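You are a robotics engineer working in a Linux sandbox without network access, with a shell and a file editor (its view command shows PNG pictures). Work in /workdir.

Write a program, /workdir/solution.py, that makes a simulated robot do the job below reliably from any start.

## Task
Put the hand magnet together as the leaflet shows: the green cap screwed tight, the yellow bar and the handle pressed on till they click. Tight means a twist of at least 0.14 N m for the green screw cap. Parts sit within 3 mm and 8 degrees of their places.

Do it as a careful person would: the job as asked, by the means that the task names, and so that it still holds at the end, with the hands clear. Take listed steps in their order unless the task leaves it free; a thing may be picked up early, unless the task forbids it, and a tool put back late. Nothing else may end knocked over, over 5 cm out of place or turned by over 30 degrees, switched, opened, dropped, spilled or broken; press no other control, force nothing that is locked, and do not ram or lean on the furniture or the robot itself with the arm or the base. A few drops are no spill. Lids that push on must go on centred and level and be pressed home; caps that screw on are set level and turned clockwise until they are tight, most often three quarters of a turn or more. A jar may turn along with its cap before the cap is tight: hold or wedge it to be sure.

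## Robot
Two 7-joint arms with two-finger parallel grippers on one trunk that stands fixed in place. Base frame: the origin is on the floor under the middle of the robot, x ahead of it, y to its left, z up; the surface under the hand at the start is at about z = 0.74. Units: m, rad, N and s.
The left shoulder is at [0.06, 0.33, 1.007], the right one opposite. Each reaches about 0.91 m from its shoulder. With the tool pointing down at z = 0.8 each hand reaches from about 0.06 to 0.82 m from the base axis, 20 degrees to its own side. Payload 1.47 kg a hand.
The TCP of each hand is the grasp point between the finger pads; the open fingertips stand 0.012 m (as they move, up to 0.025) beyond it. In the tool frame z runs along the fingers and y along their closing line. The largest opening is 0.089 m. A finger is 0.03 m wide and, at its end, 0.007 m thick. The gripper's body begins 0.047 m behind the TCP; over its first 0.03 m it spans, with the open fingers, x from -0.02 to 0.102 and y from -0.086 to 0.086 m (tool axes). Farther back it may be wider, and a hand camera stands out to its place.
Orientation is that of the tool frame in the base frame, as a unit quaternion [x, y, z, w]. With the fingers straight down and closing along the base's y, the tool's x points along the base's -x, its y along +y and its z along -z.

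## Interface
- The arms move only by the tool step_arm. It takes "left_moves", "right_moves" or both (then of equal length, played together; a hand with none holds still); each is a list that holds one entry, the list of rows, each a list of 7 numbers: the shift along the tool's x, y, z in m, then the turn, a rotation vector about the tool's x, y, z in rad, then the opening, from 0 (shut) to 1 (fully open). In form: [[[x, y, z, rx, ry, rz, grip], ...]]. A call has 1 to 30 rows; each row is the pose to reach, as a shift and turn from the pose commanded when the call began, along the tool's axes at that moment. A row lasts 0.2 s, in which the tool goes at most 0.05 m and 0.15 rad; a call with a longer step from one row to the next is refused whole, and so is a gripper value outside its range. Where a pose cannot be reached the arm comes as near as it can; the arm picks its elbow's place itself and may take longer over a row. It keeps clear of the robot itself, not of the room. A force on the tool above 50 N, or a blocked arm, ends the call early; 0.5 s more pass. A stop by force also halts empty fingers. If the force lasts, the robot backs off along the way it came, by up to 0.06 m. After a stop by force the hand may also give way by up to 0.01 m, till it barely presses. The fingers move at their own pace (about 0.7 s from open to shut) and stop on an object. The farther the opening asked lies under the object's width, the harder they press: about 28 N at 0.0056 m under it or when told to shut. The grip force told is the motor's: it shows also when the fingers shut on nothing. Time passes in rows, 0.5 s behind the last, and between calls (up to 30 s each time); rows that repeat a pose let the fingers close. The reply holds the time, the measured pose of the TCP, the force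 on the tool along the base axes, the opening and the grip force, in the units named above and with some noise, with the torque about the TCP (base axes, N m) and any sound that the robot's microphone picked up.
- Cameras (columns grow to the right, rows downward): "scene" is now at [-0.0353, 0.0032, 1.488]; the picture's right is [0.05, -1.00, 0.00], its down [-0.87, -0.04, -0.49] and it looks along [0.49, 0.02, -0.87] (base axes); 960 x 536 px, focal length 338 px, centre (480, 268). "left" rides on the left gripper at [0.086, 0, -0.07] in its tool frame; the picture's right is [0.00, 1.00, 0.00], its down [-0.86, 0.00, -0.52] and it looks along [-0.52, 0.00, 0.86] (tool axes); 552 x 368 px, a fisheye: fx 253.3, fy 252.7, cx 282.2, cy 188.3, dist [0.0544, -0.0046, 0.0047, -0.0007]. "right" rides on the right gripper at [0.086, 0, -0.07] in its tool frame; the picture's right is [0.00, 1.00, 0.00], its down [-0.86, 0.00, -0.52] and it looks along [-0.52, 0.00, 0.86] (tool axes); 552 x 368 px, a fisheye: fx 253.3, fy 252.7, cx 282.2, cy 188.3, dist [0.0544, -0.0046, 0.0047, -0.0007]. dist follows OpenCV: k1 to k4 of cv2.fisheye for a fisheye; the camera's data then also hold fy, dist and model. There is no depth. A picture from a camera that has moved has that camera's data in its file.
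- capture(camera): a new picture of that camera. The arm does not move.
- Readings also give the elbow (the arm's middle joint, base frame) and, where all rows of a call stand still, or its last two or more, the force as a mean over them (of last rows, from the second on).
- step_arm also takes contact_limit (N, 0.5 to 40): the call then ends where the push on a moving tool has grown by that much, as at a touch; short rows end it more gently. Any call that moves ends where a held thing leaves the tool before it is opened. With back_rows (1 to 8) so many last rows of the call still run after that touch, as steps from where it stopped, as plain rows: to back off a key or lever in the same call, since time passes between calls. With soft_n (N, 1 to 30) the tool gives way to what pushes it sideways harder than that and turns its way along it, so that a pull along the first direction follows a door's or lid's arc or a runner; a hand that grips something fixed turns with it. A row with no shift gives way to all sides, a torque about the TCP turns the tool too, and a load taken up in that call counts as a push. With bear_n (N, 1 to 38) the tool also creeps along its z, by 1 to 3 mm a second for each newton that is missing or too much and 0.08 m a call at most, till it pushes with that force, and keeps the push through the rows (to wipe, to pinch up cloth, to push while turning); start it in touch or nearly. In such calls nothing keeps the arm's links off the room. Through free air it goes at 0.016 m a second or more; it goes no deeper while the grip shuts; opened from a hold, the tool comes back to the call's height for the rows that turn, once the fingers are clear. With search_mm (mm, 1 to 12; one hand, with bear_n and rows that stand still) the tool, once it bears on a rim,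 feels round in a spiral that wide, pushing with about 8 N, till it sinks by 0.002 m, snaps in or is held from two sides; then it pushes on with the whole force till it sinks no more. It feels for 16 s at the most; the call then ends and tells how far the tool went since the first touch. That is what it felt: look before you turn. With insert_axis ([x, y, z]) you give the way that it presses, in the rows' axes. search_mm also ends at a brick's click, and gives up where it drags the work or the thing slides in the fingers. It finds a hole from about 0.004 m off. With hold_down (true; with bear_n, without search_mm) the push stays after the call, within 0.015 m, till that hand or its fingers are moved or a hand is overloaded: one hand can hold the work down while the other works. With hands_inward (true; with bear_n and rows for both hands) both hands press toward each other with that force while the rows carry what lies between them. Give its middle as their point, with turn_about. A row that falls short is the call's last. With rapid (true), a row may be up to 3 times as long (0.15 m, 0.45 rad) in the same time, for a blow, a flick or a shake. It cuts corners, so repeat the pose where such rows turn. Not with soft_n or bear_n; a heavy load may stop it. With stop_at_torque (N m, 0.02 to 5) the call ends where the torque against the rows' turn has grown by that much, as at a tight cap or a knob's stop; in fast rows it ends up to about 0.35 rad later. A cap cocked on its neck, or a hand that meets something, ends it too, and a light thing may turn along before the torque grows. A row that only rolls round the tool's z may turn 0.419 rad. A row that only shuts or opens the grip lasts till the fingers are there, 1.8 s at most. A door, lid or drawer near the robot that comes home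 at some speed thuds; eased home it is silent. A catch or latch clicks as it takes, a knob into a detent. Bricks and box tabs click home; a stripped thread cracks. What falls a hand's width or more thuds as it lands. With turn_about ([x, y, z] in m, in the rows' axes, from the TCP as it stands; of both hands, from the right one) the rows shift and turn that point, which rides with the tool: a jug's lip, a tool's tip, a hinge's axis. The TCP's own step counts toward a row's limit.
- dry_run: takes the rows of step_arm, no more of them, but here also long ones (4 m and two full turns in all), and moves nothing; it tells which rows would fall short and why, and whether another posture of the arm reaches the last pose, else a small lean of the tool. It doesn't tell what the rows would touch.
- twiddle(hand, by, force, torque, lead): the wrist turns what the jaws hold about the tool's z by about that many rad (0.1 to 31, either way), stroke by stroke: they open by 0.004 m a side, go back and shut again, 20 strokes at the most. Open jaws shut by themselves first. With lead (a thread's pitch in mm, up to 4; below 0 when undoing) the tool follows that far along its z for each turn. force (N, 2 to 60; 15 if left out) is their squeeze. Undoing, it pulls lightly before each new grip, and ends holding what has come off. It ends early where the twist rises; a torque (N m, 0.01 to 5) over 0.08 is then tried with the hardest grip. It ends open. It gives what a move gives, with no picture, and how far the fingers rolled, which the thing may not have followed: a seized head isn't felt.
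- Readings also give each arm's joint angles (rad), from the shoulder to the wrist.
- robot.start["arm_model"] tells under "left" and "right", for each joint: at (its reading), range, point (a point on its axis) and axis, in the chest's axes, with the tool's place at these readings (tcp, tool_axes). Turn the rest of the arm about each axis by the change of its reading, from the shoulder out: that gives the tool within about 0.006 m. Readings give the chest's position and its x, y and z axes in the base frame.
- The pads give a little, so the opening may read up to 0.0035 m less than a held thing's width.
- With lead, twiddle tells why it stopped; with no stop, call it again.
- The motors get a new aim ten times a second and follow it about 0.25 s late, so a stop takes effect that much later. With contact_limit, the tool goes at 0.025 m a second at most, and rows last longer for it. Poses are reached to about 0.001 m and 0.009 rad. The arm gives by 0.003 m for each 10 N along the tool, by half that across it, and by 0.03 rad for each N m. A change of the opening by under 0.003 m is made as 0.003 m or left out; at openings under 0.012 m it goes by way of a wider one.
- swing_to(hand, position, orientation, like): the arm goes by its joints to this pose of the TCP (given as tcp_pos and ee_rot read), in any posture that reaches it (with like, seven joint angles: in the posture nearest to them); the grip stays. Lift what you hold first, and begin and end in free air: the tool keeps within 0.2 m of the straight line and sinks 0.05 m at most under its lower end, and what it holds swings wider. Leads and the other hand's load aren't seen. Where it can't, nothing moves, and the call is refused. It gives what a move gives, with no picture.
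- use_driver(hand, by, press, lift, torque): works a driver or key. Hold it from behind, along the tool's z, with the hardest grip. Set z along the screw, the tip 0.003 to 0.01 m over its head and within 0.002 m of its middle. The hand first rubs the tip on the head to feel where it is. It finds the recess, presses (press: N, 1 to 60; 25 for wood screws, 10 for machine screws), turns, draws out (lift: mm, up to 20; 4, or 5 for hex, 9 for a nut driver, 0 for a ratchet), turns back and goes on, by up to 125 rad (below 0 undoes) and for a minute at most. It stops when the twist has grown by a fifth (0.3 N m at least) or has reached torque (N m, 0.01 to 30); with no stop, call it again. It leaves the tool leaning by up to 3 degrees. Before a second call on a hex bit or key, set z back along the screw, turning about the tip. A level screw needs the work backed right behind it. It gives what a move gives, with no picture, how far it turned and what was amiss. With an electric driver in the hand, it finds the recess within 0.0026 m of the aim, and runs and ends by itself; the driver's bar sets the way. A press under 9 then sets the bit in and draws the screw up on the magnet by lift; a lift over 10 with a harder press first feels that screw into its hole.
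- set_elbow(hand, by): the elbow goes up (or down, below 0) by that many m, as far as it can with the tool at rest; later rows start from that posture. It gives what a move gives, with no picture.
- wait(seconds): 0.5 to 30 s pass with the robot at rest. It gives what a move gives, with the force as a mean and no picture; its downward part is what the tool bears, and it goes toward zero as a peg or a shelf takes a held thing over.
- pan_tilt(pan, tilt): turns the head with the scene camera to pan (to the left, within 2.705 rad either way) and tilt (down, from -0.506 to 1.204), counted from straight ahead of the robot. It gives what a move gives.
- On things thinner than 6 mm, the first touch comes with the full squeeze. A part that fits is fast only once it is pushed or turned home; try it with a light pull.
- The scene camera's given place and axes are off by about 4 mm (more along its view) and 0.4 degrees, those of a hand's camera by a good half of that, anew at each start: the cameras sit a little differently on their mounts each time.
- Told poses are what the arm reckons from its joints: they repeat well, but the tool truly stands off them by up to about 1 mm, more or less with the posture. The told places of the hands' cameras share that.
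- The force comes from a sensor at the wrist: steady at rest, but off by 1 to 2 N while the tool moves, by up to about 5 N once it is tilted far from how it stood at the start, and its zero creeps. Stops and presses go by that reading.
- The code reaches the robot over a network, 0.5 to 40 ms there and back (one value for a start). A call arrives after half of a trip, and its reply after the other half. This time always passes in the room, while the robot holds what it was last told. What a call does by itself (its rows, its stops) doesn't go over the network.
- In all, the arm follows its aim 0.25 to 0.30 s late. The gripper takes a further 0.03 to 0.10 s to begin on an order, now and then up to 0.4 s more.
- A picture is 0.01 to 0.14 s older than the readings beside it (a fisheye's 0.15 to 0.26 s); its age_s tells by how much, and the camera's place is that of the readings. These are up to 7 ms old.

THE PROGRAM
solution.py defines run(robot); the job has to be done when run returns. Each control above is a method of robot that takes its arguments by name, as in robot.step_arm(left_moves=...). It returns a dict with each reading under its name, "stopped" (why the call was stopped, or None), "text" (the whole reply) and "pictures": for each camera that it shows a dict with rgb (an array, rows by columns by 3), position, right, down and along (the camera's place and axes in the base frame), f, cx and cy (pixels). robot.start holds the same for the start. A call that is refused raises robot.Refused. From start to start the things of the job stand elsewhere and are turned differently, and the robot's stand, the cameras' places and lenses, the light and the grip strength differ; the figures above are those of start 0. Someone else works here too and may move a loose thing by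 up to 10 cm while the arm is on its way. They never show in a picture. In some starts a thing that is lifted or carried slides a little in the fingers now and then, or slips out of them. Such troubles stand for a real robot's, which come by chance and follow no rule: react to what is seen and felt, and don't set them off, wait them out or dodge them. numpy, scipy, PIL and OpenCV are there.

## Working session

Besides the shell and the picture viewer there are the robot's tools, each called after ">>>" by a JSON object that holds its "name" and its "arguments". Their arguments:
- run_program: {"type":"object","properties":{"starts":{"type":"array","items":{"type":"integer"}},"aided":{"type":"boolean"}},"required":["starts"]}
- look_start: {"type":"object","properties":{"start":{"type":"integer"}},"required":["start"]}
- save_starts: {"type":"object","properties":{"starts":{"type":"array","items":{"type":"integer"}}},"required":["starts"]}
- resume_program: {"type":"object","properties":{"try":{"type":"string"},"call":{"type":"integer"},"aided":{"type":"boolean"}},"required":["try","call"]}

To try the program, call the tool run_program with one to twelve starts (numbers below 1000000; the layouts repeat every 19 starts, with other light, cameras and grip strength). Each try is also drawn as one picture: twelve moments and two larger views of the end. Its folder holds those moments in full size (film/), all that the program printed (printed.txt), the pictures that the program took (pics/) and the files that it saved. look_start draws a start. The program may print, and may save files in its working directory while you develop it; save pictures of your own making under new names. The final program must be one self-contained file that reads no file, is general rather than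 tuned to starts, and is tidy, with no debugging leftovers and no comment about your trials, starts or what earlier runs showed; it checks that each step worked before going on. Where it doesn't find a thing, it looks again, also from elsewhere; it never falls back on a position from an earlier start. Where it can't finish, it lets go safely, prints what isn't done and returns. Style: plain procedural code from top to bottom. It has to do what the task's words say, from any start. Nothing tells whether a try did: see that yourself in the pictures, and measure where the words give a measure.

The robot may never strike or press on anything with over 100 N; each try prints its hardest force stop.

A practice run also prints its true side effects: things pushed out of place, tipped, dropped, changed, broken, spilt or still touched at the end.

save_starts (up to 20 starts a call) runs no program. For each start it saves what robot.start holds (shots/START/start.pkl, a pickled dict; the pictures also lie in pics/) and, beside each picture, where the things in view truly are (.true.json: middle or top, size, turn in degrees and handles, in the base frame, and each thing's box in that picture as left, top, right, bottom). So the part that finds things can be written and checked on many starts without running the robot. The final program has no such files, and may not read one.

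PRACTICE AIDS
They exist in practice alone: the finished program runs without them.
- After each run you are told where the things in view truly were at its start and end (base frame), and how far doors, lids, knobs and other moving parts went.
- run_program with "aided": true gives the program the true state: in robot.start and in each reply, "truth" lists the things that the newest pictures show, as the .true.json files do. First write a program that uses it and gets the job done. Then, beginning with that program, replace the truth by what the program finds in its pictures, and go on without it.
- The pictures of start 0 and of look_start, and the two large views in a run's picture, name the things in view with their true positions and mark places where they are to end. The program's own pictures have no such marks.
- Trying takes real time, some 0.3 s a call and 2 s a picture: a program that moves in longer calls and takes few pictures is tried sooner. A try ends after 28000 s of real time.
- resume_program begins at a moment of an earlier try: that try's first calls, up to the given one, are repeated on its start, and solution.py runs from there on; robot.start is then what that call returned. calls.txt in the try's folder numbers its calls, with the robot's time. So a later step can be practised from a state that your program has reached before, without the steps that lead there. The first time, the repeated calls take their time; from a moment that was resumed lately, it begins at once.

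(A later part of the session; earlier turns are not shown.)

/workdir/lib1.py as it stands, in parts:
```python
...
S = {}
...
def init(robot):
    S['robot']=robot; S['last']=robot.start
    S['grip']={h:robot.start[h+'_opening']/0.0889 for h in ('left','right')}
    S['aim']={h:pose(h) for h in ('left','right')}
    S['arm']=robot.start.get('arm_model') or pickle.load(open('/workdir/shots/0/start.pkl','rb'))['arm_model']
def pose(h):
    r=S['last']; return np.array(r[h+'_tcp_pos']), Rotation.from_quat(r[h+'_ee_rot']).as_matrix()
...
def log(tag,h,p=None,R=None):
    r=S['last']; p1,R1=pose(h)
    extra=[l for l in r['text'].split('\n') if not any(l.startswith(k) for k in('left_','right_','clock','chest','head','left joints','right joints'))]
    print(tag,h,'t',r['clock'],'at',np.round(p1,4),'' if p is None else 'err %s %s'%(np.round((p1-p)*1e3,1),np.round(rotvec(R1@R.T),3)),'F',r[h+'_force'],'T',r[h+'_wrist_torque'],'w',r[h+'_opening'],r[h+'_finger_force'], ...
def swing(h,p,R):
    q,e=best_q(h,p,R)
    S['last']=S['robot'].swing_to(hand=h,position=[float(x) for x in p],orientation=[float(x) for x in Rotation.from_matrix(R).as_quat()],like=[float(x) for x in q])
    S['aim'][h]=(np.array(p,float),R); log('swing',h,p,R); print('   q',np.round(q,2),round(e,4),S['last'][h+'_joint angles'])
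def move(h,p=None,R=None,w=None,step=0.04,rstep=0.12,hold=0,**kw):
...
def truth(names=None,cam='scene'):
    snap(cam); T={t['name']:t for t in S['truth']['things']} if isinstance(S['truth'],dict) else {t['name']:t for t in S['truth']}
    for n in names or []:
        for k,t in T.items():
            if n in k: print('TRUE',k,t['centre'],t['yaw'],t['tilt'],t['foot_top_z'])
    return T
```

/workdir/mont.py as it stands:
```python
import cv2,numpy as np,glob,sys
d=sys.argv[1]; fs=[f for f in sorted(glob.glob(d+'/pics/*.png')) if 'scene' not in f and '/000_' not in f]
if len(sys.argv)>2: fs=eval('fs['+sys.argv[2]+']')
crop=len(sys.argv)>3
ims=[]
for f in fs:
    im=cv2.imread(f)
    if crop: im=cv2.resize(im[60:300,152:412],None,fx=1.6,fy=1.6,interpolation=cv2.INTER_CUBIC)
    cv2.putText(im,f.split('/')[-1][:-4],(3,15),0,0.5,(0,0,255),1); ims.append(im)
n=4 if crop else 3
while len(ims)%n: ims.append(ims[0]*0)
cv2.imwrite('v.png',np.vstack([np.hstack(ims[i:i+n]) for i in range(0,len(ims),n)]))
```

View /workdir/v.png

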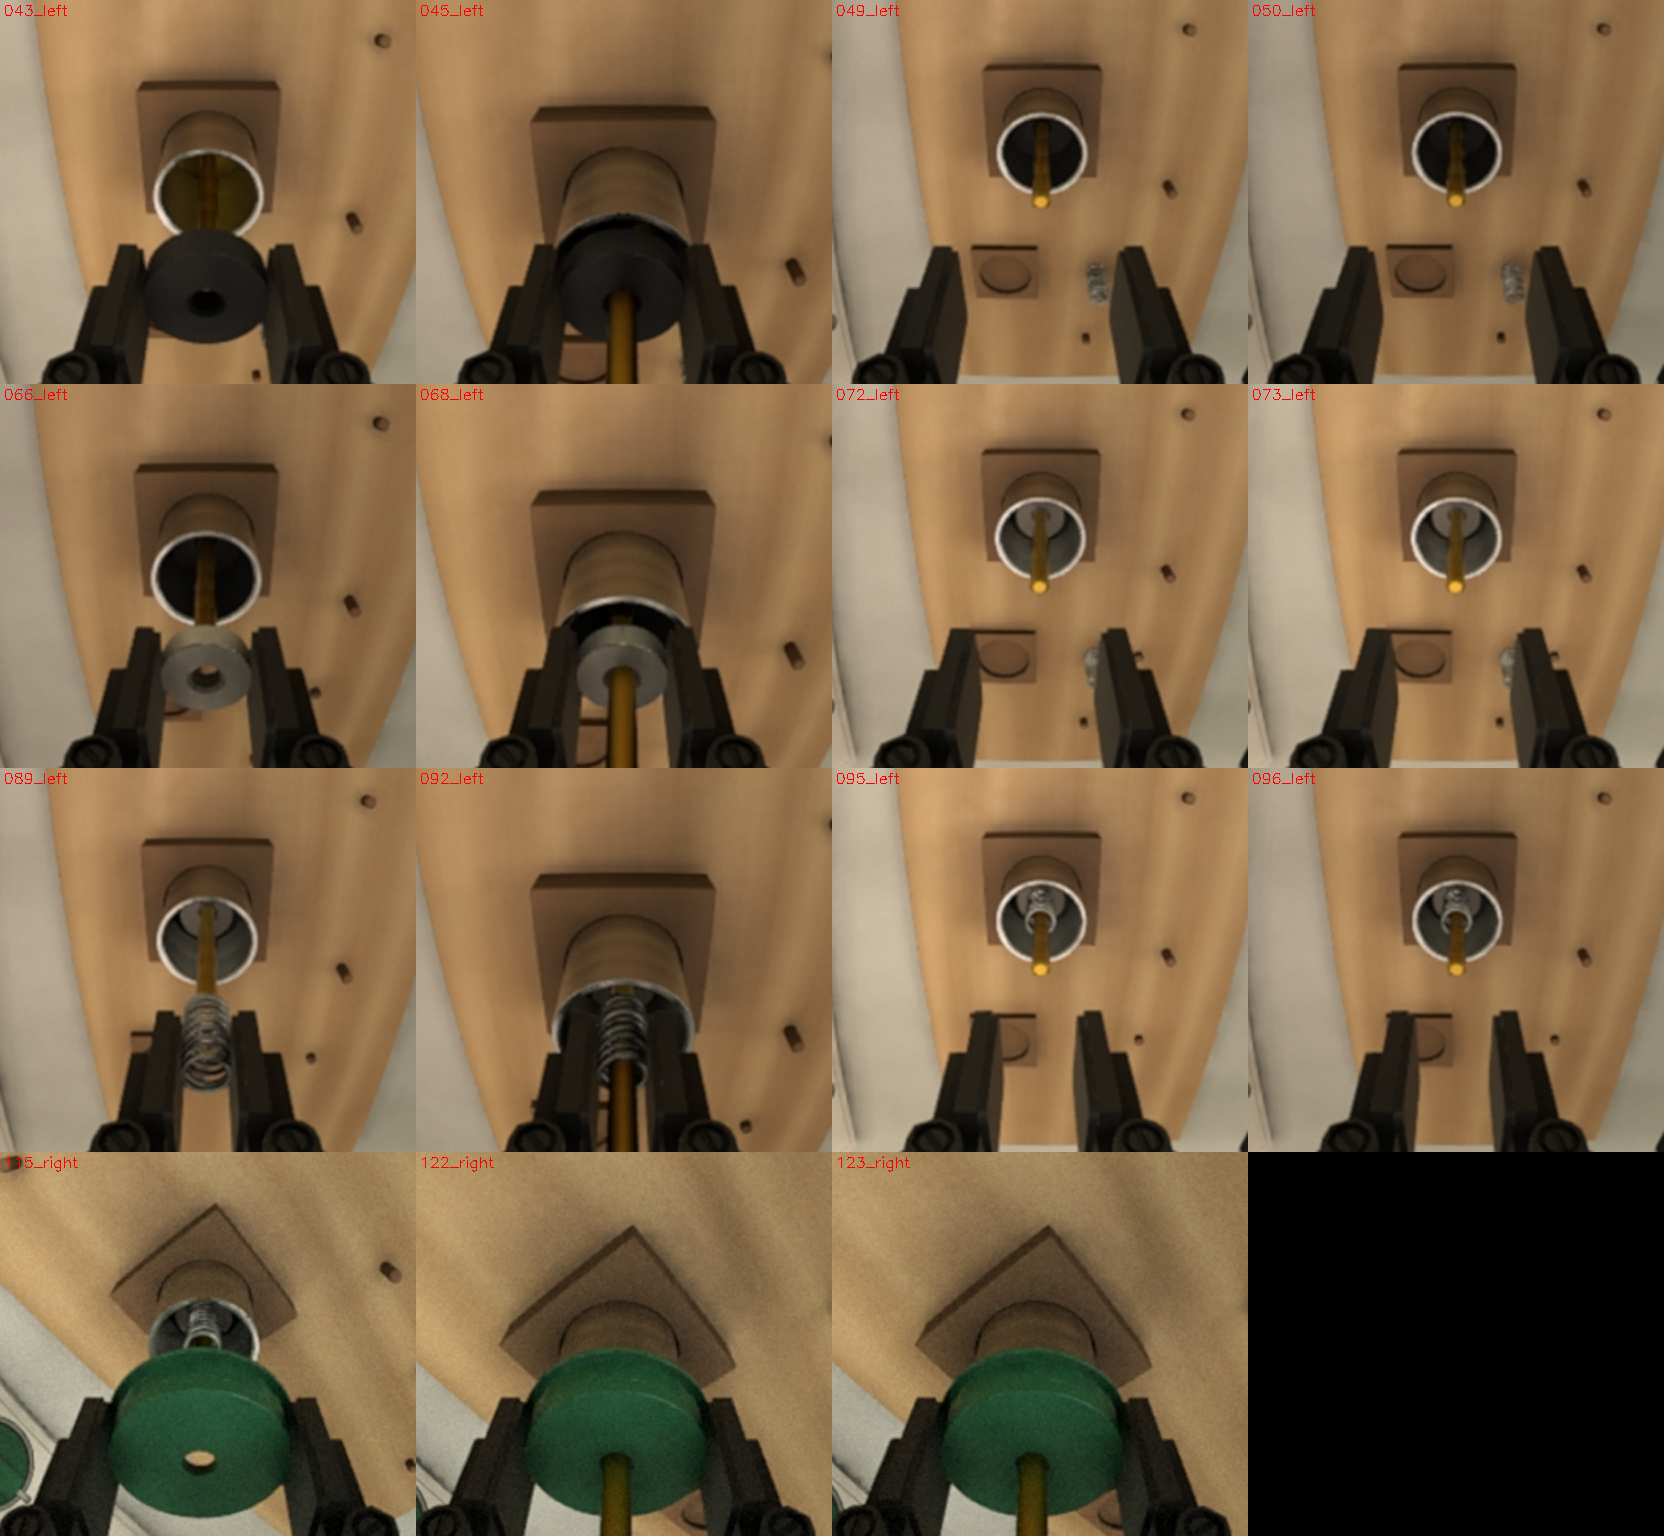

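```bash
cd /workdir
cat > main0.py <<'E'
def run(robot):
    init(robot); h='right'; S['grip'][h]=0
    move(h,bear_n=8,hold=5)
    truth(['rod','can','cap','spring','ring'],h)
    for k in range(8):
        r=robot.twiddle(hand=h,by=2.0,force=25,lead=2.0,torque=0.25); S['last']=r; log('tw',h); print(r['right_joint angles'], [k for k in r if not k.startswith(('left','right'))])
        truth(['can','cap','rod'],h)
        if 'rose' in r['text'] or 'rises' in r['text'] or r['stopped']: break
E
cat lib1.py main0.py > solution.py
```

```text
(no output)
```

>>> {"name": "resume_program", "arguments": {"try": "005_start0", "call": 102, "aided": true}}

```text
start 0: the program ran to its end; ended at 309 s after 18 calls; force stops 0; side effects: none; picture: runs/006_start0/film.png
truly, at the start (base frame, m): brass pull rod middle [0.381, -0.059, 0.801], turned 48.0 degrees; ring magnet middle [0.27, 0.191, 0.746], turned -127.0 degrees; buffer ring middle [0.343, 0.323, 0.753], turned -99.0 degrees; return spring middle [0.397, 0.21, 0.765], turned -88.0 degrees; green screw cap middle [0.467, -0.111, 0.757], turned 12.0 degrees; yellow release bar middle [0.313, -0.111, 0.757], turned -170.0 degrees; bow handle middle [0.382, -0.213, 0.764], turned -139.0 degrees; magnet can middle [0.44, 0.08, 0.782], turned -90.0 degrees; magnet work board middle [0.41, 0.08, 0.754], turned -90.0 degrees; bright steel tab middle [0.575, -0.381, 0.764], turned -90.0 degrees; black plastic sleeve middle [0.575, -0.417, 0.761], turned -90.0 degrees; black plastic sleeve middle [0.625, -0.399, 0.761], turned -90.0 degrees; rusty reject tab middle [0.575, -0.453, 0.764], turned -90.0 degrees; bright steel tab middle [0.625, -0.435, 0.764], turned -90.0 degrees; hand magnet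 leaflet middle [0.712, 0.159, 0.873], turned -100.0 degrees
truly, at the end (base frame, m): brass pull rod middle [0.439, 0.081, 0.807], turned 97.0 degrees; ring magnet middle [0.439, 0.081, 0.764], turned 5.0 degrees; buffer ring middle [0.44, 0.082, 0.774], turned -57.0 degrees; return spring middle [0.44, 0.083, 0.795], turned -44.0 degrees; green screw cap middle [0.44, 0.081, 0.812], turned 176.0 degrees; yellow release bar middle [0.313, -0.111, 0.757], turned -170.0 degrees; bow handle middle [0.382, -0.213, 0.764], turned -139.0 degrees; magnet can middle [0.44, 0.081, 0.782], turned -40.0 degrees; magnet work board middle [0.41, 0.08, 0.754], turned -90.0 degrees; hand magnet leaflet middle [0.712, 0.159, 0.873], turned -100.0 degrees
7 0.833 ]  F [0.1, -0.2, 0.1] T [0.03, 0.02, -0.01] w 0.0661 0.2 ['fingers rolled: 2.007', 'strokes: 3']
[-1.311, -1.093, 1.758, 1.765, 1.134, 1.319, 1.969] ['stopped', 'text', 'clock', 'chest position', 'chest axes', 'head pan, tilt', 'fingers rolled', 'strokes', 'truth', 'pictures']
TRUE magnet can [0.44, 0.081, 0.782] 101.0 0 [0.751, 0.813]
TRUE green screw cap [0.44, 0.081, 0.813] -84.0 0 [0.805, 0.821]
TRUE brass pull rod [0.44, 0.081, 0.807] -122.0 0 [0.755, 0.859]
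tw right t 250.1 at [0.4388 0.0817 0.8327]  F [0.7, 0.2, 0.0] T [-0.03, 0.11, 0.0] w 0.0661 0.2 ['fingers rolled: 2.007', 'strokes: 3']
[-1.316, -1.059, 1.785, 1.77, 1.108, 1.29, 1.866] ['stopped', 'text', 'clock', 'chest position', 'chest axes', 'head pan, tilt', 'fingers rolled', 'strokes', 'truth', 'pictures']
TRUE magnet can [0.44, 0.081, 0.782] 64.0 0 [0.751, 0.813]
TRUE green screw cap [0.44, 0.081, 0.813] 161.0 0 [0.805, 0.821]
TRUE brass pull rod [0.44, 0.081, 0.807] -159.0 0 [0.755, 0.859]
tw right t 271.8 at [0.4399 0.0815 0.8332]  F [0.1, 0.1, 0.1] T [-0.02, 0.02, 0.0] w 0.0661 0.1 ['fingers rolled: 2.007', 'strokes: 3']
[-1.312, -1.033, 1.803, 1.784, 1.089, 1.251, 1.763] ['stopped', 'text', 'clock', 'chest position', 'chest axes', 'head pan, tilt', 'fingers rolled', 'strokes', 'truth', 'pictures']
TRUE magnet can [0.441, 0.081, 0.782] 8.0 0 [0.751, 0.813]
TRUE green screw cap [0.441, 0.081, 0.813] 46.0 0 [0.805, 0.821]
TRUE brass pull rod [0.441, 0.081, 0.807] 145.0 0 [0.755, 0.859]
tw right t 294.1 at [0.4392 0.0798 0.8336]  F [0.1, -0.1, -0.2] T [0.02, 0.01, -0.01] w 0.0661 0.1 ['fingers rolled: 2.007', 'strokes: 3']
[-1.297, -1.009, 1.812, 1.812, 1.075, 1.21, 1.662] ['stopped', 'text', 'clock', 'chest position', 'chest axes', 'head pan, tilt', 'fingers rolled', 'strokes', 'truth', 'pictures']
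TRUE magnet can [0.44, 0.081, 0.782] -26.0 0 [0.751, 0.813]
TRUE green screw cap [0.44, 0.081, 0.812] -70.0 0 [0.804, 0.82]
TRUE brass pull rod [0.44, 0.081, 0.807] 111.0 0 [0.755, 0.859]
tw right t 309.1 at [0.4387 0.0789 0.8343]  F [0.2, 0.1, 0.4] T [-0.02, 0.04, -0.01] w 0.0661 0.0 ['fingers rolled: 2.007', 'strokes: 2']
[-1.276, -1.101, 1.737, 1.801, 1.152, 1.292, 2.573] ['stopped', 'text', 'clock', 'chest position', 'chest axes', 'head pan, tilt', 'fingers rolled', 'strokes', 'truth', 'pictures']
TRUE magnet can [0.44, 0.081, 0.782] -40.0 0 [0.751, 0.813]
TRUE green screw cap [0.44, 0.081, 0.812] 176.0 0 [0.804, 0.82]
TRUE brass pull rod [0.439, 0.081, 0.807] 97.0 0 [0.755, 0.859]
```

```bash
cd /workdir; cut -c1-260 runs/006_start0/printed.txt | grep -v "^\[" | head -40
```

```text
move right t 140.5 at [0.4396 0.08   0.8334] err [-0.1 -0.2 -4.5] [ 0.004 -0.003  0.   ] F [-2.2, -1.1, 7.0] T [0.01, 0.08, 0.01] w 0.0528 28.4 []
TRUE brass pull rod [0.441, 0.081, 0.807] 47.0 0 [0.755, 0.859]
TRUE magnet can [0.441, 0.08, 0.782] -90.0 0 [0.751, 0.813]
TRUE green screw cap [0.441, 0.08, 0.815] 12.0 0 [0.807, 0.823]
TRUE return spring [0.442, 0.081, 0.795] -93.0 0 [0.779, 0.812]
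TRUE ring magnet [0.441, 0.081, 0.764] -45.0 0 [0.758, 0.77]
TRUE buffer ring [0.442, 0.081, 0.774] -107.0 0 [0.77, 0.779]
TRUE return spring [0.442, 0.081, 0.795] -93.0 0 [0.779, 0.812]
tw right t 161.9 at [0.4395 0.0804 0.8326]  F [-0.1, 0.3, -0.1] T [-0.04, -0.02, -0.01] w 0.0661 0.1 ['fingers rolled: 2.007', 'strokes: 2']
TRUE magnet can [0.439, 0.08, 0.782] -167.0 0 [0.751, 0.813]
TRUE green screw cap [0.439, 0.08, 0.815] -102.0 0 [0.807, 0.823]
TRUE brass pull rod [0.44, 0.08, 0.807] -30.0 0 [0.755, 0.859]
tw right t 183.6 at [0.4402 0.0801 0.8326]  F [-0.1, -0.1, 0.4] T [0.01, -0.02, 0.0] w 0.0669 0.0 ['fingers rolled: 2.007', 'strokes: 2']
TRUE magnet can [0.44, 0.081, 0.782] 147.0 0 [0.751, 0.813]
TRUE green screw cap [0.44, 0.081, 0.814] 143.0 0 [0.806, 0.822]
TRUE brass pull rod [0.44, 0.081, 0.807] -76.0 0 [0.755, 0.859]
tw right t 205.9 at [0.4396 0.0807 0.8326]  F [-0.2, -0.2, 0.0] T [0.04, -0.02, 0.01] w 0.0661 0.0 ['fingers rolled: 2.007', 'strokes: 3']
TRUE magnet can [0.44, 0.081, 0.782] 141.0 0 [0.751, 0.813]
TRUE green screw cap [0.44, 0.081, 0.814] 30.0 0 [0.806, 0.822]
TRUE brass pull rod [0.44, 0.081, 0.807] -82.0 0 [0.755, 0.859]
tw right t 227.8 at [0.4395 0.0807 0.833 ]  F [0.1, -0.2, 0.1] T [0.03, 0.02, -0.01] w 0.0661 0.2 ['fingers rolled: 2.007', 'strokes: 3']
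TRUE magnet can [0.44, 0.081, 0.782] 101.0 0 [0.751, 0.813]
TRUE green screw cap [0.44, 0.081, 0.813] -84.0 0 [0.805, 0.821]
TRUE brass pull rod [0.44, 0.081, 0.807] -122.0 0 [0.755, 0.859]
tw right t 250.1 at [0.4388 0.0817 0.8327]  F [0.7, 0.2, 0.0] T [-0.03, 0.11, 0.0] w 0.0661 0.2 ['fingers rolled: 2.007', 'strokes: 3']
TRUE magnet can [0.44, 0.081, 0.782] 64.0 0 [0.751, 0.813]
TRUE green screw cap [0.44, 0.081, 0.813] 161.0 0 [0.805, 0.821]
TRUE brass pull rod [0.44, 0.081, 0.807] -159.0 0 [0.755, 0.859]
tw right t 271.8 at [0.4399 0.0815 0.8332]  F [0.1, 0.1, 0.1] T [-0.02, 0.02, 0.0] w 0.0661 0.1 ['fingers rolled: 2.007', 'strokes: 3']
TRUE magnet can [0.441, 0.081, 0.782] 8.0 0 [0.751, 0.813]
TRUE green screw cap [0.441, 0.081, 0.813] 46.0 0 [0.805, 0.821]
TRUE brass pull rod [0.441, 0.081, 0.807] 145.0 0 [0.755, 0.859]
tw right t 294.1 at [0.4392 0.0798 0.8336]  F [0.1, -0.1, -0.2] T [0.02, 0.01, -0.01] w 0.0661 0.1 ['fingers rolled: 2.007', 'strokes: 3']
TRUE magnet can [0.44, 0.081, 0.782] -26.0 0 [0.751, 0.813]
TRUE green screw cap [0.44, 0.081, 0.812] -70.0 0 [0.804, 0.82]
TRUE brass pull rod [0.44, 0.081, 0.807] 111.0 0 [0.755, 0.859]
tw right t 309.1 at [0.4387 0.0789 0.8343]  F [0.2, 0.1, 0.4] T [-0.02, 0.04, -0.01] w 0.0661 0.0 ['fingers rolled: 2.007', 'strokes: 2']
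TRUE magnet can [0.44, 0.081, 0.782] -40.0 0 [0.751, 0.813]
TRUE green screw cap [0.44, 0.081, 0.812] 176.0 0 [0.804, 0.82]
TRUE brass pull rod [0.439, 0.081, 0.807] 97.0 0 [0.755, 0.859]
```

```bash
cd /workdir
cat > main0.py <<'E'
def run(robot):
    init(robot); h='right'; S['grip'][h]=0
    move(h,bear_n=8,hold=5)
    p,R=pose(h)
    move(h,w=0.066,hold=1); move(h,p+[0,0,0.003])
    def roll(a,n=None,**kw):
        n=n or int(np.ceil(abs(a)/0.4))
        r=robot.step_arm(right_moves=[[[0,0,0,0,0,a*k/n,S['grip'][h]] for k in list(range(1,n+1))]],**kw); S['last']=r; S['aim'][h]=pose(h); log('roll',h); print('   q',r['right_joint angles'])
        return r
    swing(h,[0.44,0.08,0.95],R) if 0 else None
    for stroke in range(7):
        roll(-4.5)
        move(h,w=0,hold=1)
        move(h,bear_n=25,hold=5,hold_down=True)
        for k in range(3):
            r=roll(1.5,10,bear_n=25,stop_at_torque=0.25,hold_down=True)
            truth(['can','cap'],h)
            if r['stopped']: break
        if r['stopped']: break
        move(h,w=0.066,hold=1); move(h,pose(h)[0]+[0,0,0.002])
    print(r['text'])
E
cat lib1.py main0.py > solution.py
```

```text
(no output)
```

>>> {"name": "resume_program", "arguments": {"try": "005_start0", "call": 102, "aided": true}}

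```text
start 0: the program ran to its end; ended at 251 s after 80 calls; force stops 0; side effects: hm rod is still touched; hm cap is still touched; picture: runs/007_start0/film.png
truly, at the start (base frame, m): brass pull rod middle [0.381, -0.059, 0.801], turned 48.0 degrees; ring magnet middle [0.27, 0.191, 0.746], turned -127.0 degrees; buffer ring middle [0.343, 0.323, 0.753], turned -99.0 degrees; return spring middle [0.397, 0.21, 0.765], turned -88.0 degrees; green screw cap middle [0.467, -0.111, 0.757], turned 12.0 degrees; yellow release bar middle [0.313, -0.111, 0.757], turned -170.0 degrees; bow handle middle [0.382, -0.213, 0.764], turned -139.0 degrees; magnet can middle [0.44, 0.08, 0.782], turned -90.0 degrees; magnet work board middle [0.41, 0.08, 0.754], turned -90.0 degrees; bright steel tab middle [0.575, -0.381, 0.764], turned -90.0 degrees; black plastic sleeve middle [0.575, -0.417, 0.761], turned -90.0 degrees; black plastic sleeve middle [0.625, -0.399, 0.761], turned -90.0 degrees; rusty reject tab middle [0.575, -0.453, 0.764], turned -90.0 degrees; bright steel tab middle [0.625, -0.435, 0.764], turned -90.0 degrees; hand magnet leaflet middle [0.712, 0.159, 0.873], turned -100.0 degrees
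truly, at the end (base frame, m): brass pull rod middle [0.44, 0.082, 0.807], turned 139.0 degrees; green screw cap middle [0.441, 0.082, 0.813], turned 64.0 degrees; yellow release bar middle [0.314, -0.11, 0.757], turned -170.0 degrees; bow handle middle [0.383, -0.212, 0.764], turned -139.0 degrees; magnet can middle [0.441, 0.082, 0.782], turned -97.0 degrees; magnet work board middle [0.411, 0.082, 0.754], turned -90.0 degrees; hand magnet leaflet middle [0.712, 0.159, 0.873], turned -100.0 degrees
76 24.3 []
roll right t 238.5 at [0.4346 0.0832 0.812 ]  F [-12.6, -5.0, 25.6] T [-0.01, 0.46, -0.13] w 0.0768 23.5 []
   q [-1.328, -1.073, 1.827, 1.777, 1.127, 1.262, -1.367]
move right t 239.4 at [0.4346 0.0832 0.812 ] err [0. 0. 0.] [ 0.    -0.     0.003] F [-12.3, -5.2, 25.6] T [0.0, 0.45, -0.09] w 0.0768 23.6 []
move right t 241.2 at [0.4346 0.0833 0.812 ] err [0.  0.1 0. ] [ 0.    -0.     0.003] F [-12.1, -5.4, 25.8] T [-0.03, 0.44, -0.07] w 0.0768 23.3 []
roll right t 243.8 at [0.441  0.0877 0.8122]  F [4.8, 5.9, 22.4] T [0.16, 0.0, 0.08] w 0.076 23.8 []
   q [-1.304, -1.183, 1.742, 1.768, 1.243, 1.325, 0.093]
TRUE magnet can [0.441, 0.081, 0.782] -94.0 0 [0.751, 0.813]
TRUE green screw cap [0.441, 0.081, 0.814] -125.0 0 [0.806, 0.822]
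roll right t 246.3 at [0.4459 0.0817 0.8122]  F [10.1, -1.8, 24.6] T [-0.33, -0.3, 0.09] w 0.076 24.0 []
   q [-1.295, -1.269, 1.676, 1.763, 1.299, 1.388, 1.581]
TRUE magnet can [0.441, 0.081, 0.782] -95.0 0 [0.751, 0.813]
TRUE green screw cap [0.441, 0.081, 0.814] 149.0 0 [0.805, 0.822]
roll right t 248.9 at [0.4411 0.0763 0.8119]  F [-1.3, -12.0, 25.6] T [-0.59, -0.01, 0.09] w 0.076 23.7 []
   q [-1.29, -1.319, 1.632, 1.766, 1.33, 1.456, 3.067]
TRUE magnet can [0.441, 0.082, 0.782] -97.0 0 [0.751, 0.813]
TRUE green screw cap [0.441, 0.082, 0.813] 64.0 0 [0.805, 0.821]
move right t 249.8 at [0.4411 0.0764 0.8119] err [0.  0.1 0. ] [-0.     0.002 -0.002] F [-1.1, -11.8, 25.6] T [-0.54, 0.06, 0.06] w 0.076 24.0 []
move right t 250.6 at [0.4412 0.0765 0.812 ] err [ 0.1  0.1 -1.9] [-0.     0.002 -0.004] F [-0.9, -11.2, 22.8] T [-0.56, -0.01, 0.05] w 0.076 23.8 []
clock: 248.9
left_tcp_pos: [0.2498, 0.4995, 1.05]
left_ee_rot: [-0.434, 0.901, -0.001, 0.0]
left_force: [0.1, -0.3, -0.2]
left_wrist_torque: [0.03, 0.01, -0.01]
left_opening: 0.0224
left_finger_force: 0.1
left_joint angles: [-0.089, -0.88, -0.408, 2.433, -0.309, 1.548, -2.594]
left_elbow: [-0.1357, 0.3332, 1.2311]
right_tcp_pos: [0.4411, 0.0763, 0.8119]
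right_ee_rot: [-0.092, 0.996, -0.002, 0.005]
right_force: [-1.3, -12.0, 25.6]
right_still pressing with: 25
right_wrist_torque: [-0.59, -0.01, 0.09]
right_opening: 0.076
right_finger_force: 23.7
right_joint angles: [-1.29, -1.319, 1.632, 1.766, 1.33, 1.456, 3.067]
right_elbow: [0.0309, -0.0418, 1.077]
right joints allow a turn about the tool's z of: [0.0, -6.283]
chest position: [-0.0004, -0.0004, 1.007]
chest axes: [[1.0, 0.0, 0.0004], [0.0, 1.0, 0.0003], [-0.0004, -0.0003, 1.0]]
head pan, tilt: [0.049, 1.056]
```

```bash
cd /workdir; cut -c1-200 runs/007_start0/printed.txt | grep -v "^   q" | head -44; python3 mont.py runs/007_start0 ::3 c
```

```text
move right t 140.5 at [0.4398 0.08   0.8331] err [ 0.1 -0.3 -4.8] [ 0.003 -0.001  0.   ] F [-2.2, -1.1, 6.8] T [0.02, 0.07, 0.01] w 0.0528 28.0 []
move right t 142.0 at [0.4397 0.08   0.8331] err [-0.1  0.   0. ] [0. 0. 0.] F [-0.1, 0.1, -0.1] T [-0.02, -0.02, 0.0] w 0.0661 0.0 []
move right t 142.8 at [0.4397 0.0802 0.8322] err [-0.1  0.2 -3.9] [0. 0. 0.] F [-0.2, 0.1, 0.1] T [-0.01, -0.02, 0.0] w 0.0661 0.1 []
roll right t 145.7 at [0.4398 0.08   0.8315]  F [0.3, 0.3, -0.2] T [-0.05, 0.03, -0.01] w 0.0661 0.0 []
move right t 147.1 at [0.44   0.0801 0.8316] err [0.2 0.1 0.1] [-0.001  0.003 -0.   ] F [0.2, 0.2, 0.0] T [-0.05, 0.02, -0.01] w 0.0528 27.4 []
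move right t 148.8 at [0.4404 0.0804 0.8313] err [ 0.6  0.4 -0.2] [0. 0. 0.] F [-7.4, -4.3, 26.0] T [-0.27, 0.37, -0.03] w 0.0528 27.5 []
roll right t 151.4 at [0.44   0.0807 0.8308]  F [-8.6, -3.2, 24.8] T [-0.08, 0.35, 0.02] w 0.0528 28.1 []
TRUE magnet can [0.441, 0.081, 0.782] -90.0 0 [0.751, 0.813]
TRUE green screw cap [0.441, 0.081, 0.814] -74.0 0 [0.806, 0.823]
roll right t 154.0 at [0.44   0.0812 0.8304]  F [-8.7, -3.5, 24.3] T [-0.27, 0.31, 0.02] w 0.0528 28.3 []
TRUE magnet can [0.441, 0.081, 0.782] -90.0 0 [0.751, 0.813]
TRUE green screw cap [0.441, 0.081, 0.814] -159.0 0 [0.806, 0.822]
roll right t 156.6 at [0.4405 0.0813 0.8297]  F [-5.5, -2.8, 24.6] T [-0.06, 0.37, 0.02] w 0.0528 28.0 []
TRUE magnet can [0.441, 0.081, 0.782] -91.0 0 [0.751, 0.813]
TRUE green screw cap [0.441, 0.081, 0.813] 114.0 0 [0.805, 0.821]
move right t 158.3 at [0.4408 0.0814 0.8249] err [ 0.3  0.1 -4.8] [ 0.004 -0.003  0.   ] F [-3.8, -1.6, 17.2] T [0.04, 0.22, 0.0] w 0.0661 6.5 []
move right t 159.5 at [0.4371 0.0842 0.8196] err [-3.7  2.8 -7.3] [0.014 0.011 0.005] F [-1.3, 0.1, 5.8] T [0.07, 0.21, 0.0] w 0.0692 4.9 ['stopped in row 1 (right hand): the held thing left the tool;
roll right t 161.2 at [0.438  0.0821 0.8231]  F [-1.4, -3.1, 6.3] T [-0.16, 0.13, 0.01] w 0.068 3.2 ['stopped in row 5 (right hand): the held thing left the tool; the commanded pose is now the measure
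move right t 162.9 at [0.439  0.0825 0.8303] err [1.  0.4 7.2] [ 0.    -0.006  0.008] F [-5.4, -4.2, 18.5] T [-0.37, 0.25, -0.05] w 0.0528 27.8 []
move right t 164.6 at [0.4391 0.0825 0.8303] err [1.1 0.4 7.2] [ 0.    -0.006  0.008] F [-7.6, -5.2, 25.0] T [-0.46, 0.35, -0.03] w 0.0528 27.5 []
roll right t 167.2 at [0.4417 0.0832 0.8297]  F [-1.6, -4.3, 24.4] T [-0.23, 0.0, 0.03] w 0.0528 27.5 []
TRUE magnet can [0.441, 0.081, 0.782] -90.0 0 [0.751, 0.813]
TRUE green screw cap [0.441, 0.081, 0.813] 118.0 0 [0.805, 0.822]
roll right t 168.9 at [0.4425 0.0818 0.8295]  F [0.2, -4.5, 24.3] T [-0.51, -0.01, 0.04] w 0.0528 27.9 ['right hand out of reach, approached as far as the arm can: row 6 (row 6: joint 7 at its end (1 
TRUE magnet can [0.441, 0.081, 0.782] -91.0 0 [0.751, 0.813]
TRUE green screw cap [0.441, 0.081, 0.813] 69.0 0 [0.805, 0.821]
roll right t 169.7 at [0.4424 0.0818 0.8295]  F [0.1, -4.4, 24.2] T [-0.51, -0.03, 0.01] w 0.0528 27.8 ['right hand out of reach, approached as far as the arm can: row 1 (row 1: joint 7 at its end (1 
TRUE magnet can [0.441, 0.081, 0.782] -91.0 0 [0.751, 0.813]
TRUE green screw cap [0.441, 0.081, 0.813] 69.0 0 [0.805, 0.821]
move right t 171.4 at [0.4409 0.0798 0.8206] err [-1.5 -2.  -8.9] [-0.007  0.005  0.002] F [2.1, -6.4, 11.0] T [-0.42, -0.07, 0.01] w 0.0692 6.0 []
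move right t 172.9 at [0.4412 0.0774 0.8175] err [ 0.3 -2.4 -5.1] [-0.018  0.002 -0.004] F [1.4, -7.1, 17.8] T [-0.78, -0.13, -0.01] w 0.0707 21.0 []
roll right t 176.4 at [0.4361 0.0827 0.8185]  F [-6.6, -3.1, 21.0] T [-0.06, 0.68, -0.03] w 0.0711 23.1 []
move right t 177.4 at [0.4362 0.0827 0.8185] err [0.1 0.  0. ] [-0.001  0.001  0.   ] F [-6.4, -3.2, 21.0] T [-0.05, 0.69, -0.02] w 0.0711 23.1 []
move right t 179.2 at [0.4362 0.0819 0.818 ] err [ 0.1 -0.8 -0.5] [-0.    -0.003 -0.   ] F [-8.4, -4.4, 24.5] T [-0.1, 0.67, -0.01] w 0.0714 24.2 []
roll right t 181.7 at [0.4406 0.0855 0.8177]  F [1.8, 1.4, 23.4] T [0.35, 0.06, 0.01] w 0.0711 23.1 []
TRUE magnet can [0.441, 0.081, 0.782] -90.0 0 [0.751, 0.813]
TRUE green screw cap [0.441, 0.081, 0.814] -124.0 1 [0.806, 0.822]
roll right t 184.5 at [0.444  0.0816 0.817 ]  F [5.2, -2.8, 24.3] T [-0.05, -0.37, 0.04] w 0.0714 23.5 []
TRUE magnet can [0.44, 0.081, 0.782] -91.0 0 [0.751, 0.813]
TRUE green screw cap [0.44, 0.081, 0.814] 150.0 0 [0.805, 0.822]
roll right t 187.0 at [0.4407 0.0768 0.815 ]  F [-2.7, -12.3, 25.8] T [-0.46, 0.0, 0.05] w 0.0741 23.8 []
TRUE magnet can [0.44, 0.081, 0.782] -91.0 0 [0.751, 0.813]
TRUE green screw cap [0.44, 0.082, 0.813] 64.0 0 [0.805, 0.821]
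move right t 188.0 at [0.4408 0.0769 0.815 ] err [0.1 0.1 0. ] [0. 0. 0.] F [-2.3, -11.8, 25.7] T [-0.49, 0.02, 0.05] w 0.0741 24.5 []
```

View /workdir/v.png

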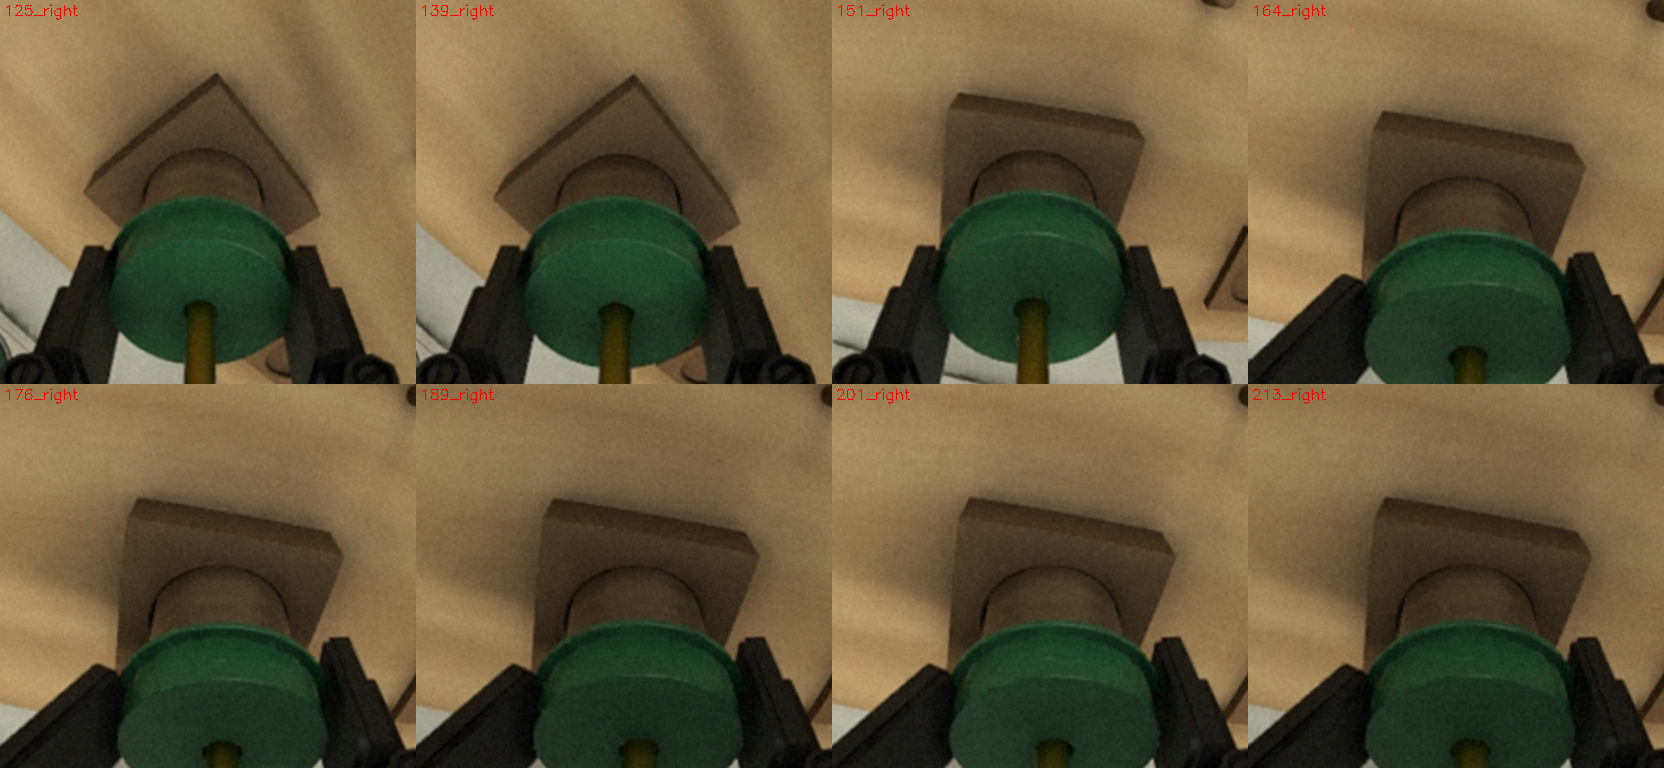

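```bash
cd /workdir
cat > main0.py <<'E'
def run(robot):
    init(robot); h='right'; S['grip'][h]=0
    C=np.array([0.44,0.08,0])
    move(h,bear_n=8,hold=5)
    def roll(a,n=None,**kw):
        n=n or int(np.ceil(abs(a)/0.4))
        r=robot.step_arm(right_moves=[[[0,0,0,0,0,a*k/n,S['grip'][h]] for k in list(range(1,n+1))]],**kw); S['last']=r; S['aim'][h]=pose(h); log('roll',h); print('   q',r['right_joint angles'])
        return r
    def unload():
        f=S['last'][h+'_force'][2]
        robot.step_arm(right_moves=[[[0,0,-0.0003*max(f,0)*k,0,0,0,0] for k in (0.5,1,1)]])
        S['last']=robot.wait(seconds=0.5); S['aim'][h]=pose(h); log('unload',h)
    for stroke in range(7):
        unload()
        z=pose(h)[0][2]
        move(h,w=0.066,hold=1); move(h,C+[0,0,z+0.003])
        roll(-4.5)
        move(h,C+[0,0,z+0.0005])
        move(h,w=0,hold=1)
        move(h,bear_n=30,hold=5)
        for k in range(3):
            r=roll(1.5,10,bear_n=30,stop_at_torque=0.25)
            truth(['can','cap'],h)
            if r['stopped']: break
        if r['stopped']: break
    for k in range(5):
        r=roll(0.1,2,bear_n=30);  truth(['can','cap'],h)
    unload(); move(h,w=0.066,hold=1); move(h,C+[0,0,0.95]); truth(['can','cap','rod'],h)
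E
cat lib1.py main0.py > solution.py
```

```text
(no output)
```

>>> {"name": "resume_program", "arguments": {"try": "005_start0", "call": 102, "aided": true}}

```text
start 0: the program ran to its end; ended at 208 s after 58 calls; force stops 0; side effects: none; picture: runs/008_start0/film.png
truly, at the start (base frame, m): brass pull rod middle [0.381, -0.059, 0.801], turned 48.0 degrees; ring magnet middle [0.27, 0.191, 0.746], turned -127.0 degrees; buffer ring middle [0.343, 0.323, 0.753], turned -99.0 degrees; return spring middle [0.397, 0.21, 0.765], turned -88.0 degrees; green screw cap middle [0.467, -0.111, 0.757], turned 12.0 degrees; yellow release bar middle [0.313, -0.111, 0.757], turned -170.0 degrees; bow handle middle [0.382, -0.213, 0.764], turned -139.0 degrees; magnet can middle [0.44, 0.08, 0.782], turned -90.0 degrees; magnet work board middle [0.41, 0.08, 0.754], turned -90.0 degrees; bright steel tab middle [0.575, -0.381, 0.764], turned -90.0 degrees; black plastic sleeve middle [0.575, -0.417, 0.761], turned -90.0 degrees; black plastic sleeve middle [0.625, -0.399, 0.761], turned -90.0 degrees; rusty reject tab middle [0.575, -0.453, 0.764], turned -90.0 degrees; bright steel tab middle [0.625, -0.435, 0.764], turned -90.0 degrees; hand magnet leaflet middle [0.712, 0.159, 0.873], turned -100.0 degrees
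truly, at the end (base frame, m): brass pull rod middle [0.442, 0.081, 0.807], turned 17.0 degrees; green screw cap middle [0.441, 0.081, 0.811], turned -19.0 degrees; yellow release bar middle [0.314, -0.111, 0.757], turned -170.0 degrees; bow handle middle [0.383, -0.213, 0.764], turned -139.0 degrees; magnet can middle [0.441, 0.081, 0.782], turned -121.0 degrees; magnet work board middle [0.411, 0.081, 0.754], turned -90.0 degrees; hand magnet leaflet middle [0.712, 0.159, 0.873], turned -100.0 degrees
een screw cap [0.442, 0.081, 0.811] 46.0 0 [0.803, 0.819]
roll right t 197.7 at [0.4407 0.0815 0.8273]  F [-0.6, -1.4, 1.2] T [-0.06, 0.11, -0.02] w 0.0528 28.4 ['stopped in row 5 (right hand): the torque grew by the amount asked; the commanded pose is now the measured one']
   q [-1.304, -1.208, 1.686, 1.747, 1.227, 1.403, 1.522]
TRUE magnet can [0.441, 0.08, 0.782] -93.0 0 [0.751, 0.813]
TRUE green screw cap [0.441, 0.08, 0.811] 10.0 0 [0.803, 0.819]
roll right t 198.6 at [0.4407 0.0827 0.8271]  F [-10.0, -6.6, 21.5] T [-0.22, 0.35, 0.27] w 0.0528 27.9 []
   q [-1.311, -1.213, 1.684, 1.733, 1.23, 1.415, 1.606]
TRUE magnet can [0.441, 0.081, 0.782] -97.0 0 [0.751, 0.813]
TRUE green screw cap [0.441, 0.081, 0.811] 5.0 0 [0.803, 0.819]
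roll right t 199.8 at [0.4406 0.0826 0.827 ]  F [-11.1, -7.0, 28.8] T [-0.24, 0.47, 0.31] w 0.0528 28.3 []
   q [-1.309, -1.22, 1.679, 1.737, 1.237, 1.417, 1.705]
TRUE magnet can [0.441, 0.081, 0.782] -103.0 0 [0.751, 0.813]
TRUE green screw cap [0.441, 0.081, 0.811] -1.0 0 [0.803, 0.819]
roll right t 200.8 at [0.4408 0.0826 0.827 ]  F [-10.9, -8.0, 29.0] T [-0.28, 0.52, 0.34] w 0.0528 27.6 []
   q [-1.307, -1.225, 1.674, 1.737, 1.243, 1.422, 1.806]
TRUE magnet can [0.441, 0.081, 0.782] -109.0 0 [0.751, 0.813]
TRUE green screw cap [0.441, 0.081, 0.811] -7.0 0 [0.803, 0.819]
roll right t 201.7 at [0.441  0.0827 0.827 ]  F [-11.8, -8.5, 30.9] T [-0.31, 0.47, 0.39] w 0.0528 27.7 []
   q [-1.311, -1.23, 1.672, 1.731, 1.248, 1.429, 1.901]
TRUE magnet can [0.441, 0.081, 0.782] -114.0 1 [0.751, 0.813]
TRUE green screw cap [0.441, 0.082, 0.811] -12.0 0 [0.802, 0.819]
roll right t 202.7 at [0.4412 0.0826 0.827 ]  F [-11.0, -8.0, 29.4] T [-0.21, 0.44, 0.34] w 0.0528 27.9 []
   q [-1.309, -1.234, 1.667, 1.735, 1.253, 1.431, 1.997]
TRUE magnet can [0.441, 0.081, 0.782] -120.0 1 [0.751, 0.813]
TRUE green screw cap [0.441, 0.081, 0.811] -18.0 0 [0.802, 0.819]
unload right t 204.8 at [0.4413 0.0826 0.8271]  F [-5.5, -3.1, 15.6] T [-0.08, 0.17, 0.07] w 0.0528 27.4 []
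move right t 206.4 at [0.4411 0.0825 0.8272] err [-0.2 -0.1  0.1] [ 0.001 -0.002 -0.   ] F [-0.1, -0.1, 0.4] T [0.01, -0.02, 0.0] w 0.0661 0.1 []
move right t 207.8 at [0.44   0.0802 0.942 ] err [ 0.   0.2 -8. ] [-0.002 -0.001 -0.008] F [0.2, 0.1, -0.1] T [-0.01, 0.04, 0.0] w 0.0661 0.0 []
TRUE magnet can [0.441, 0.081, 0.782] -121.0 0 [0.751, 0.813]
TRUE green screw cap [0.441, 0.081, 0.811] -19.0 0 [0.803, 0.819]
TRUE brass pull rod [0.442, 0.081, 0.807] 17.0 0 [0.755, 0.859]
```

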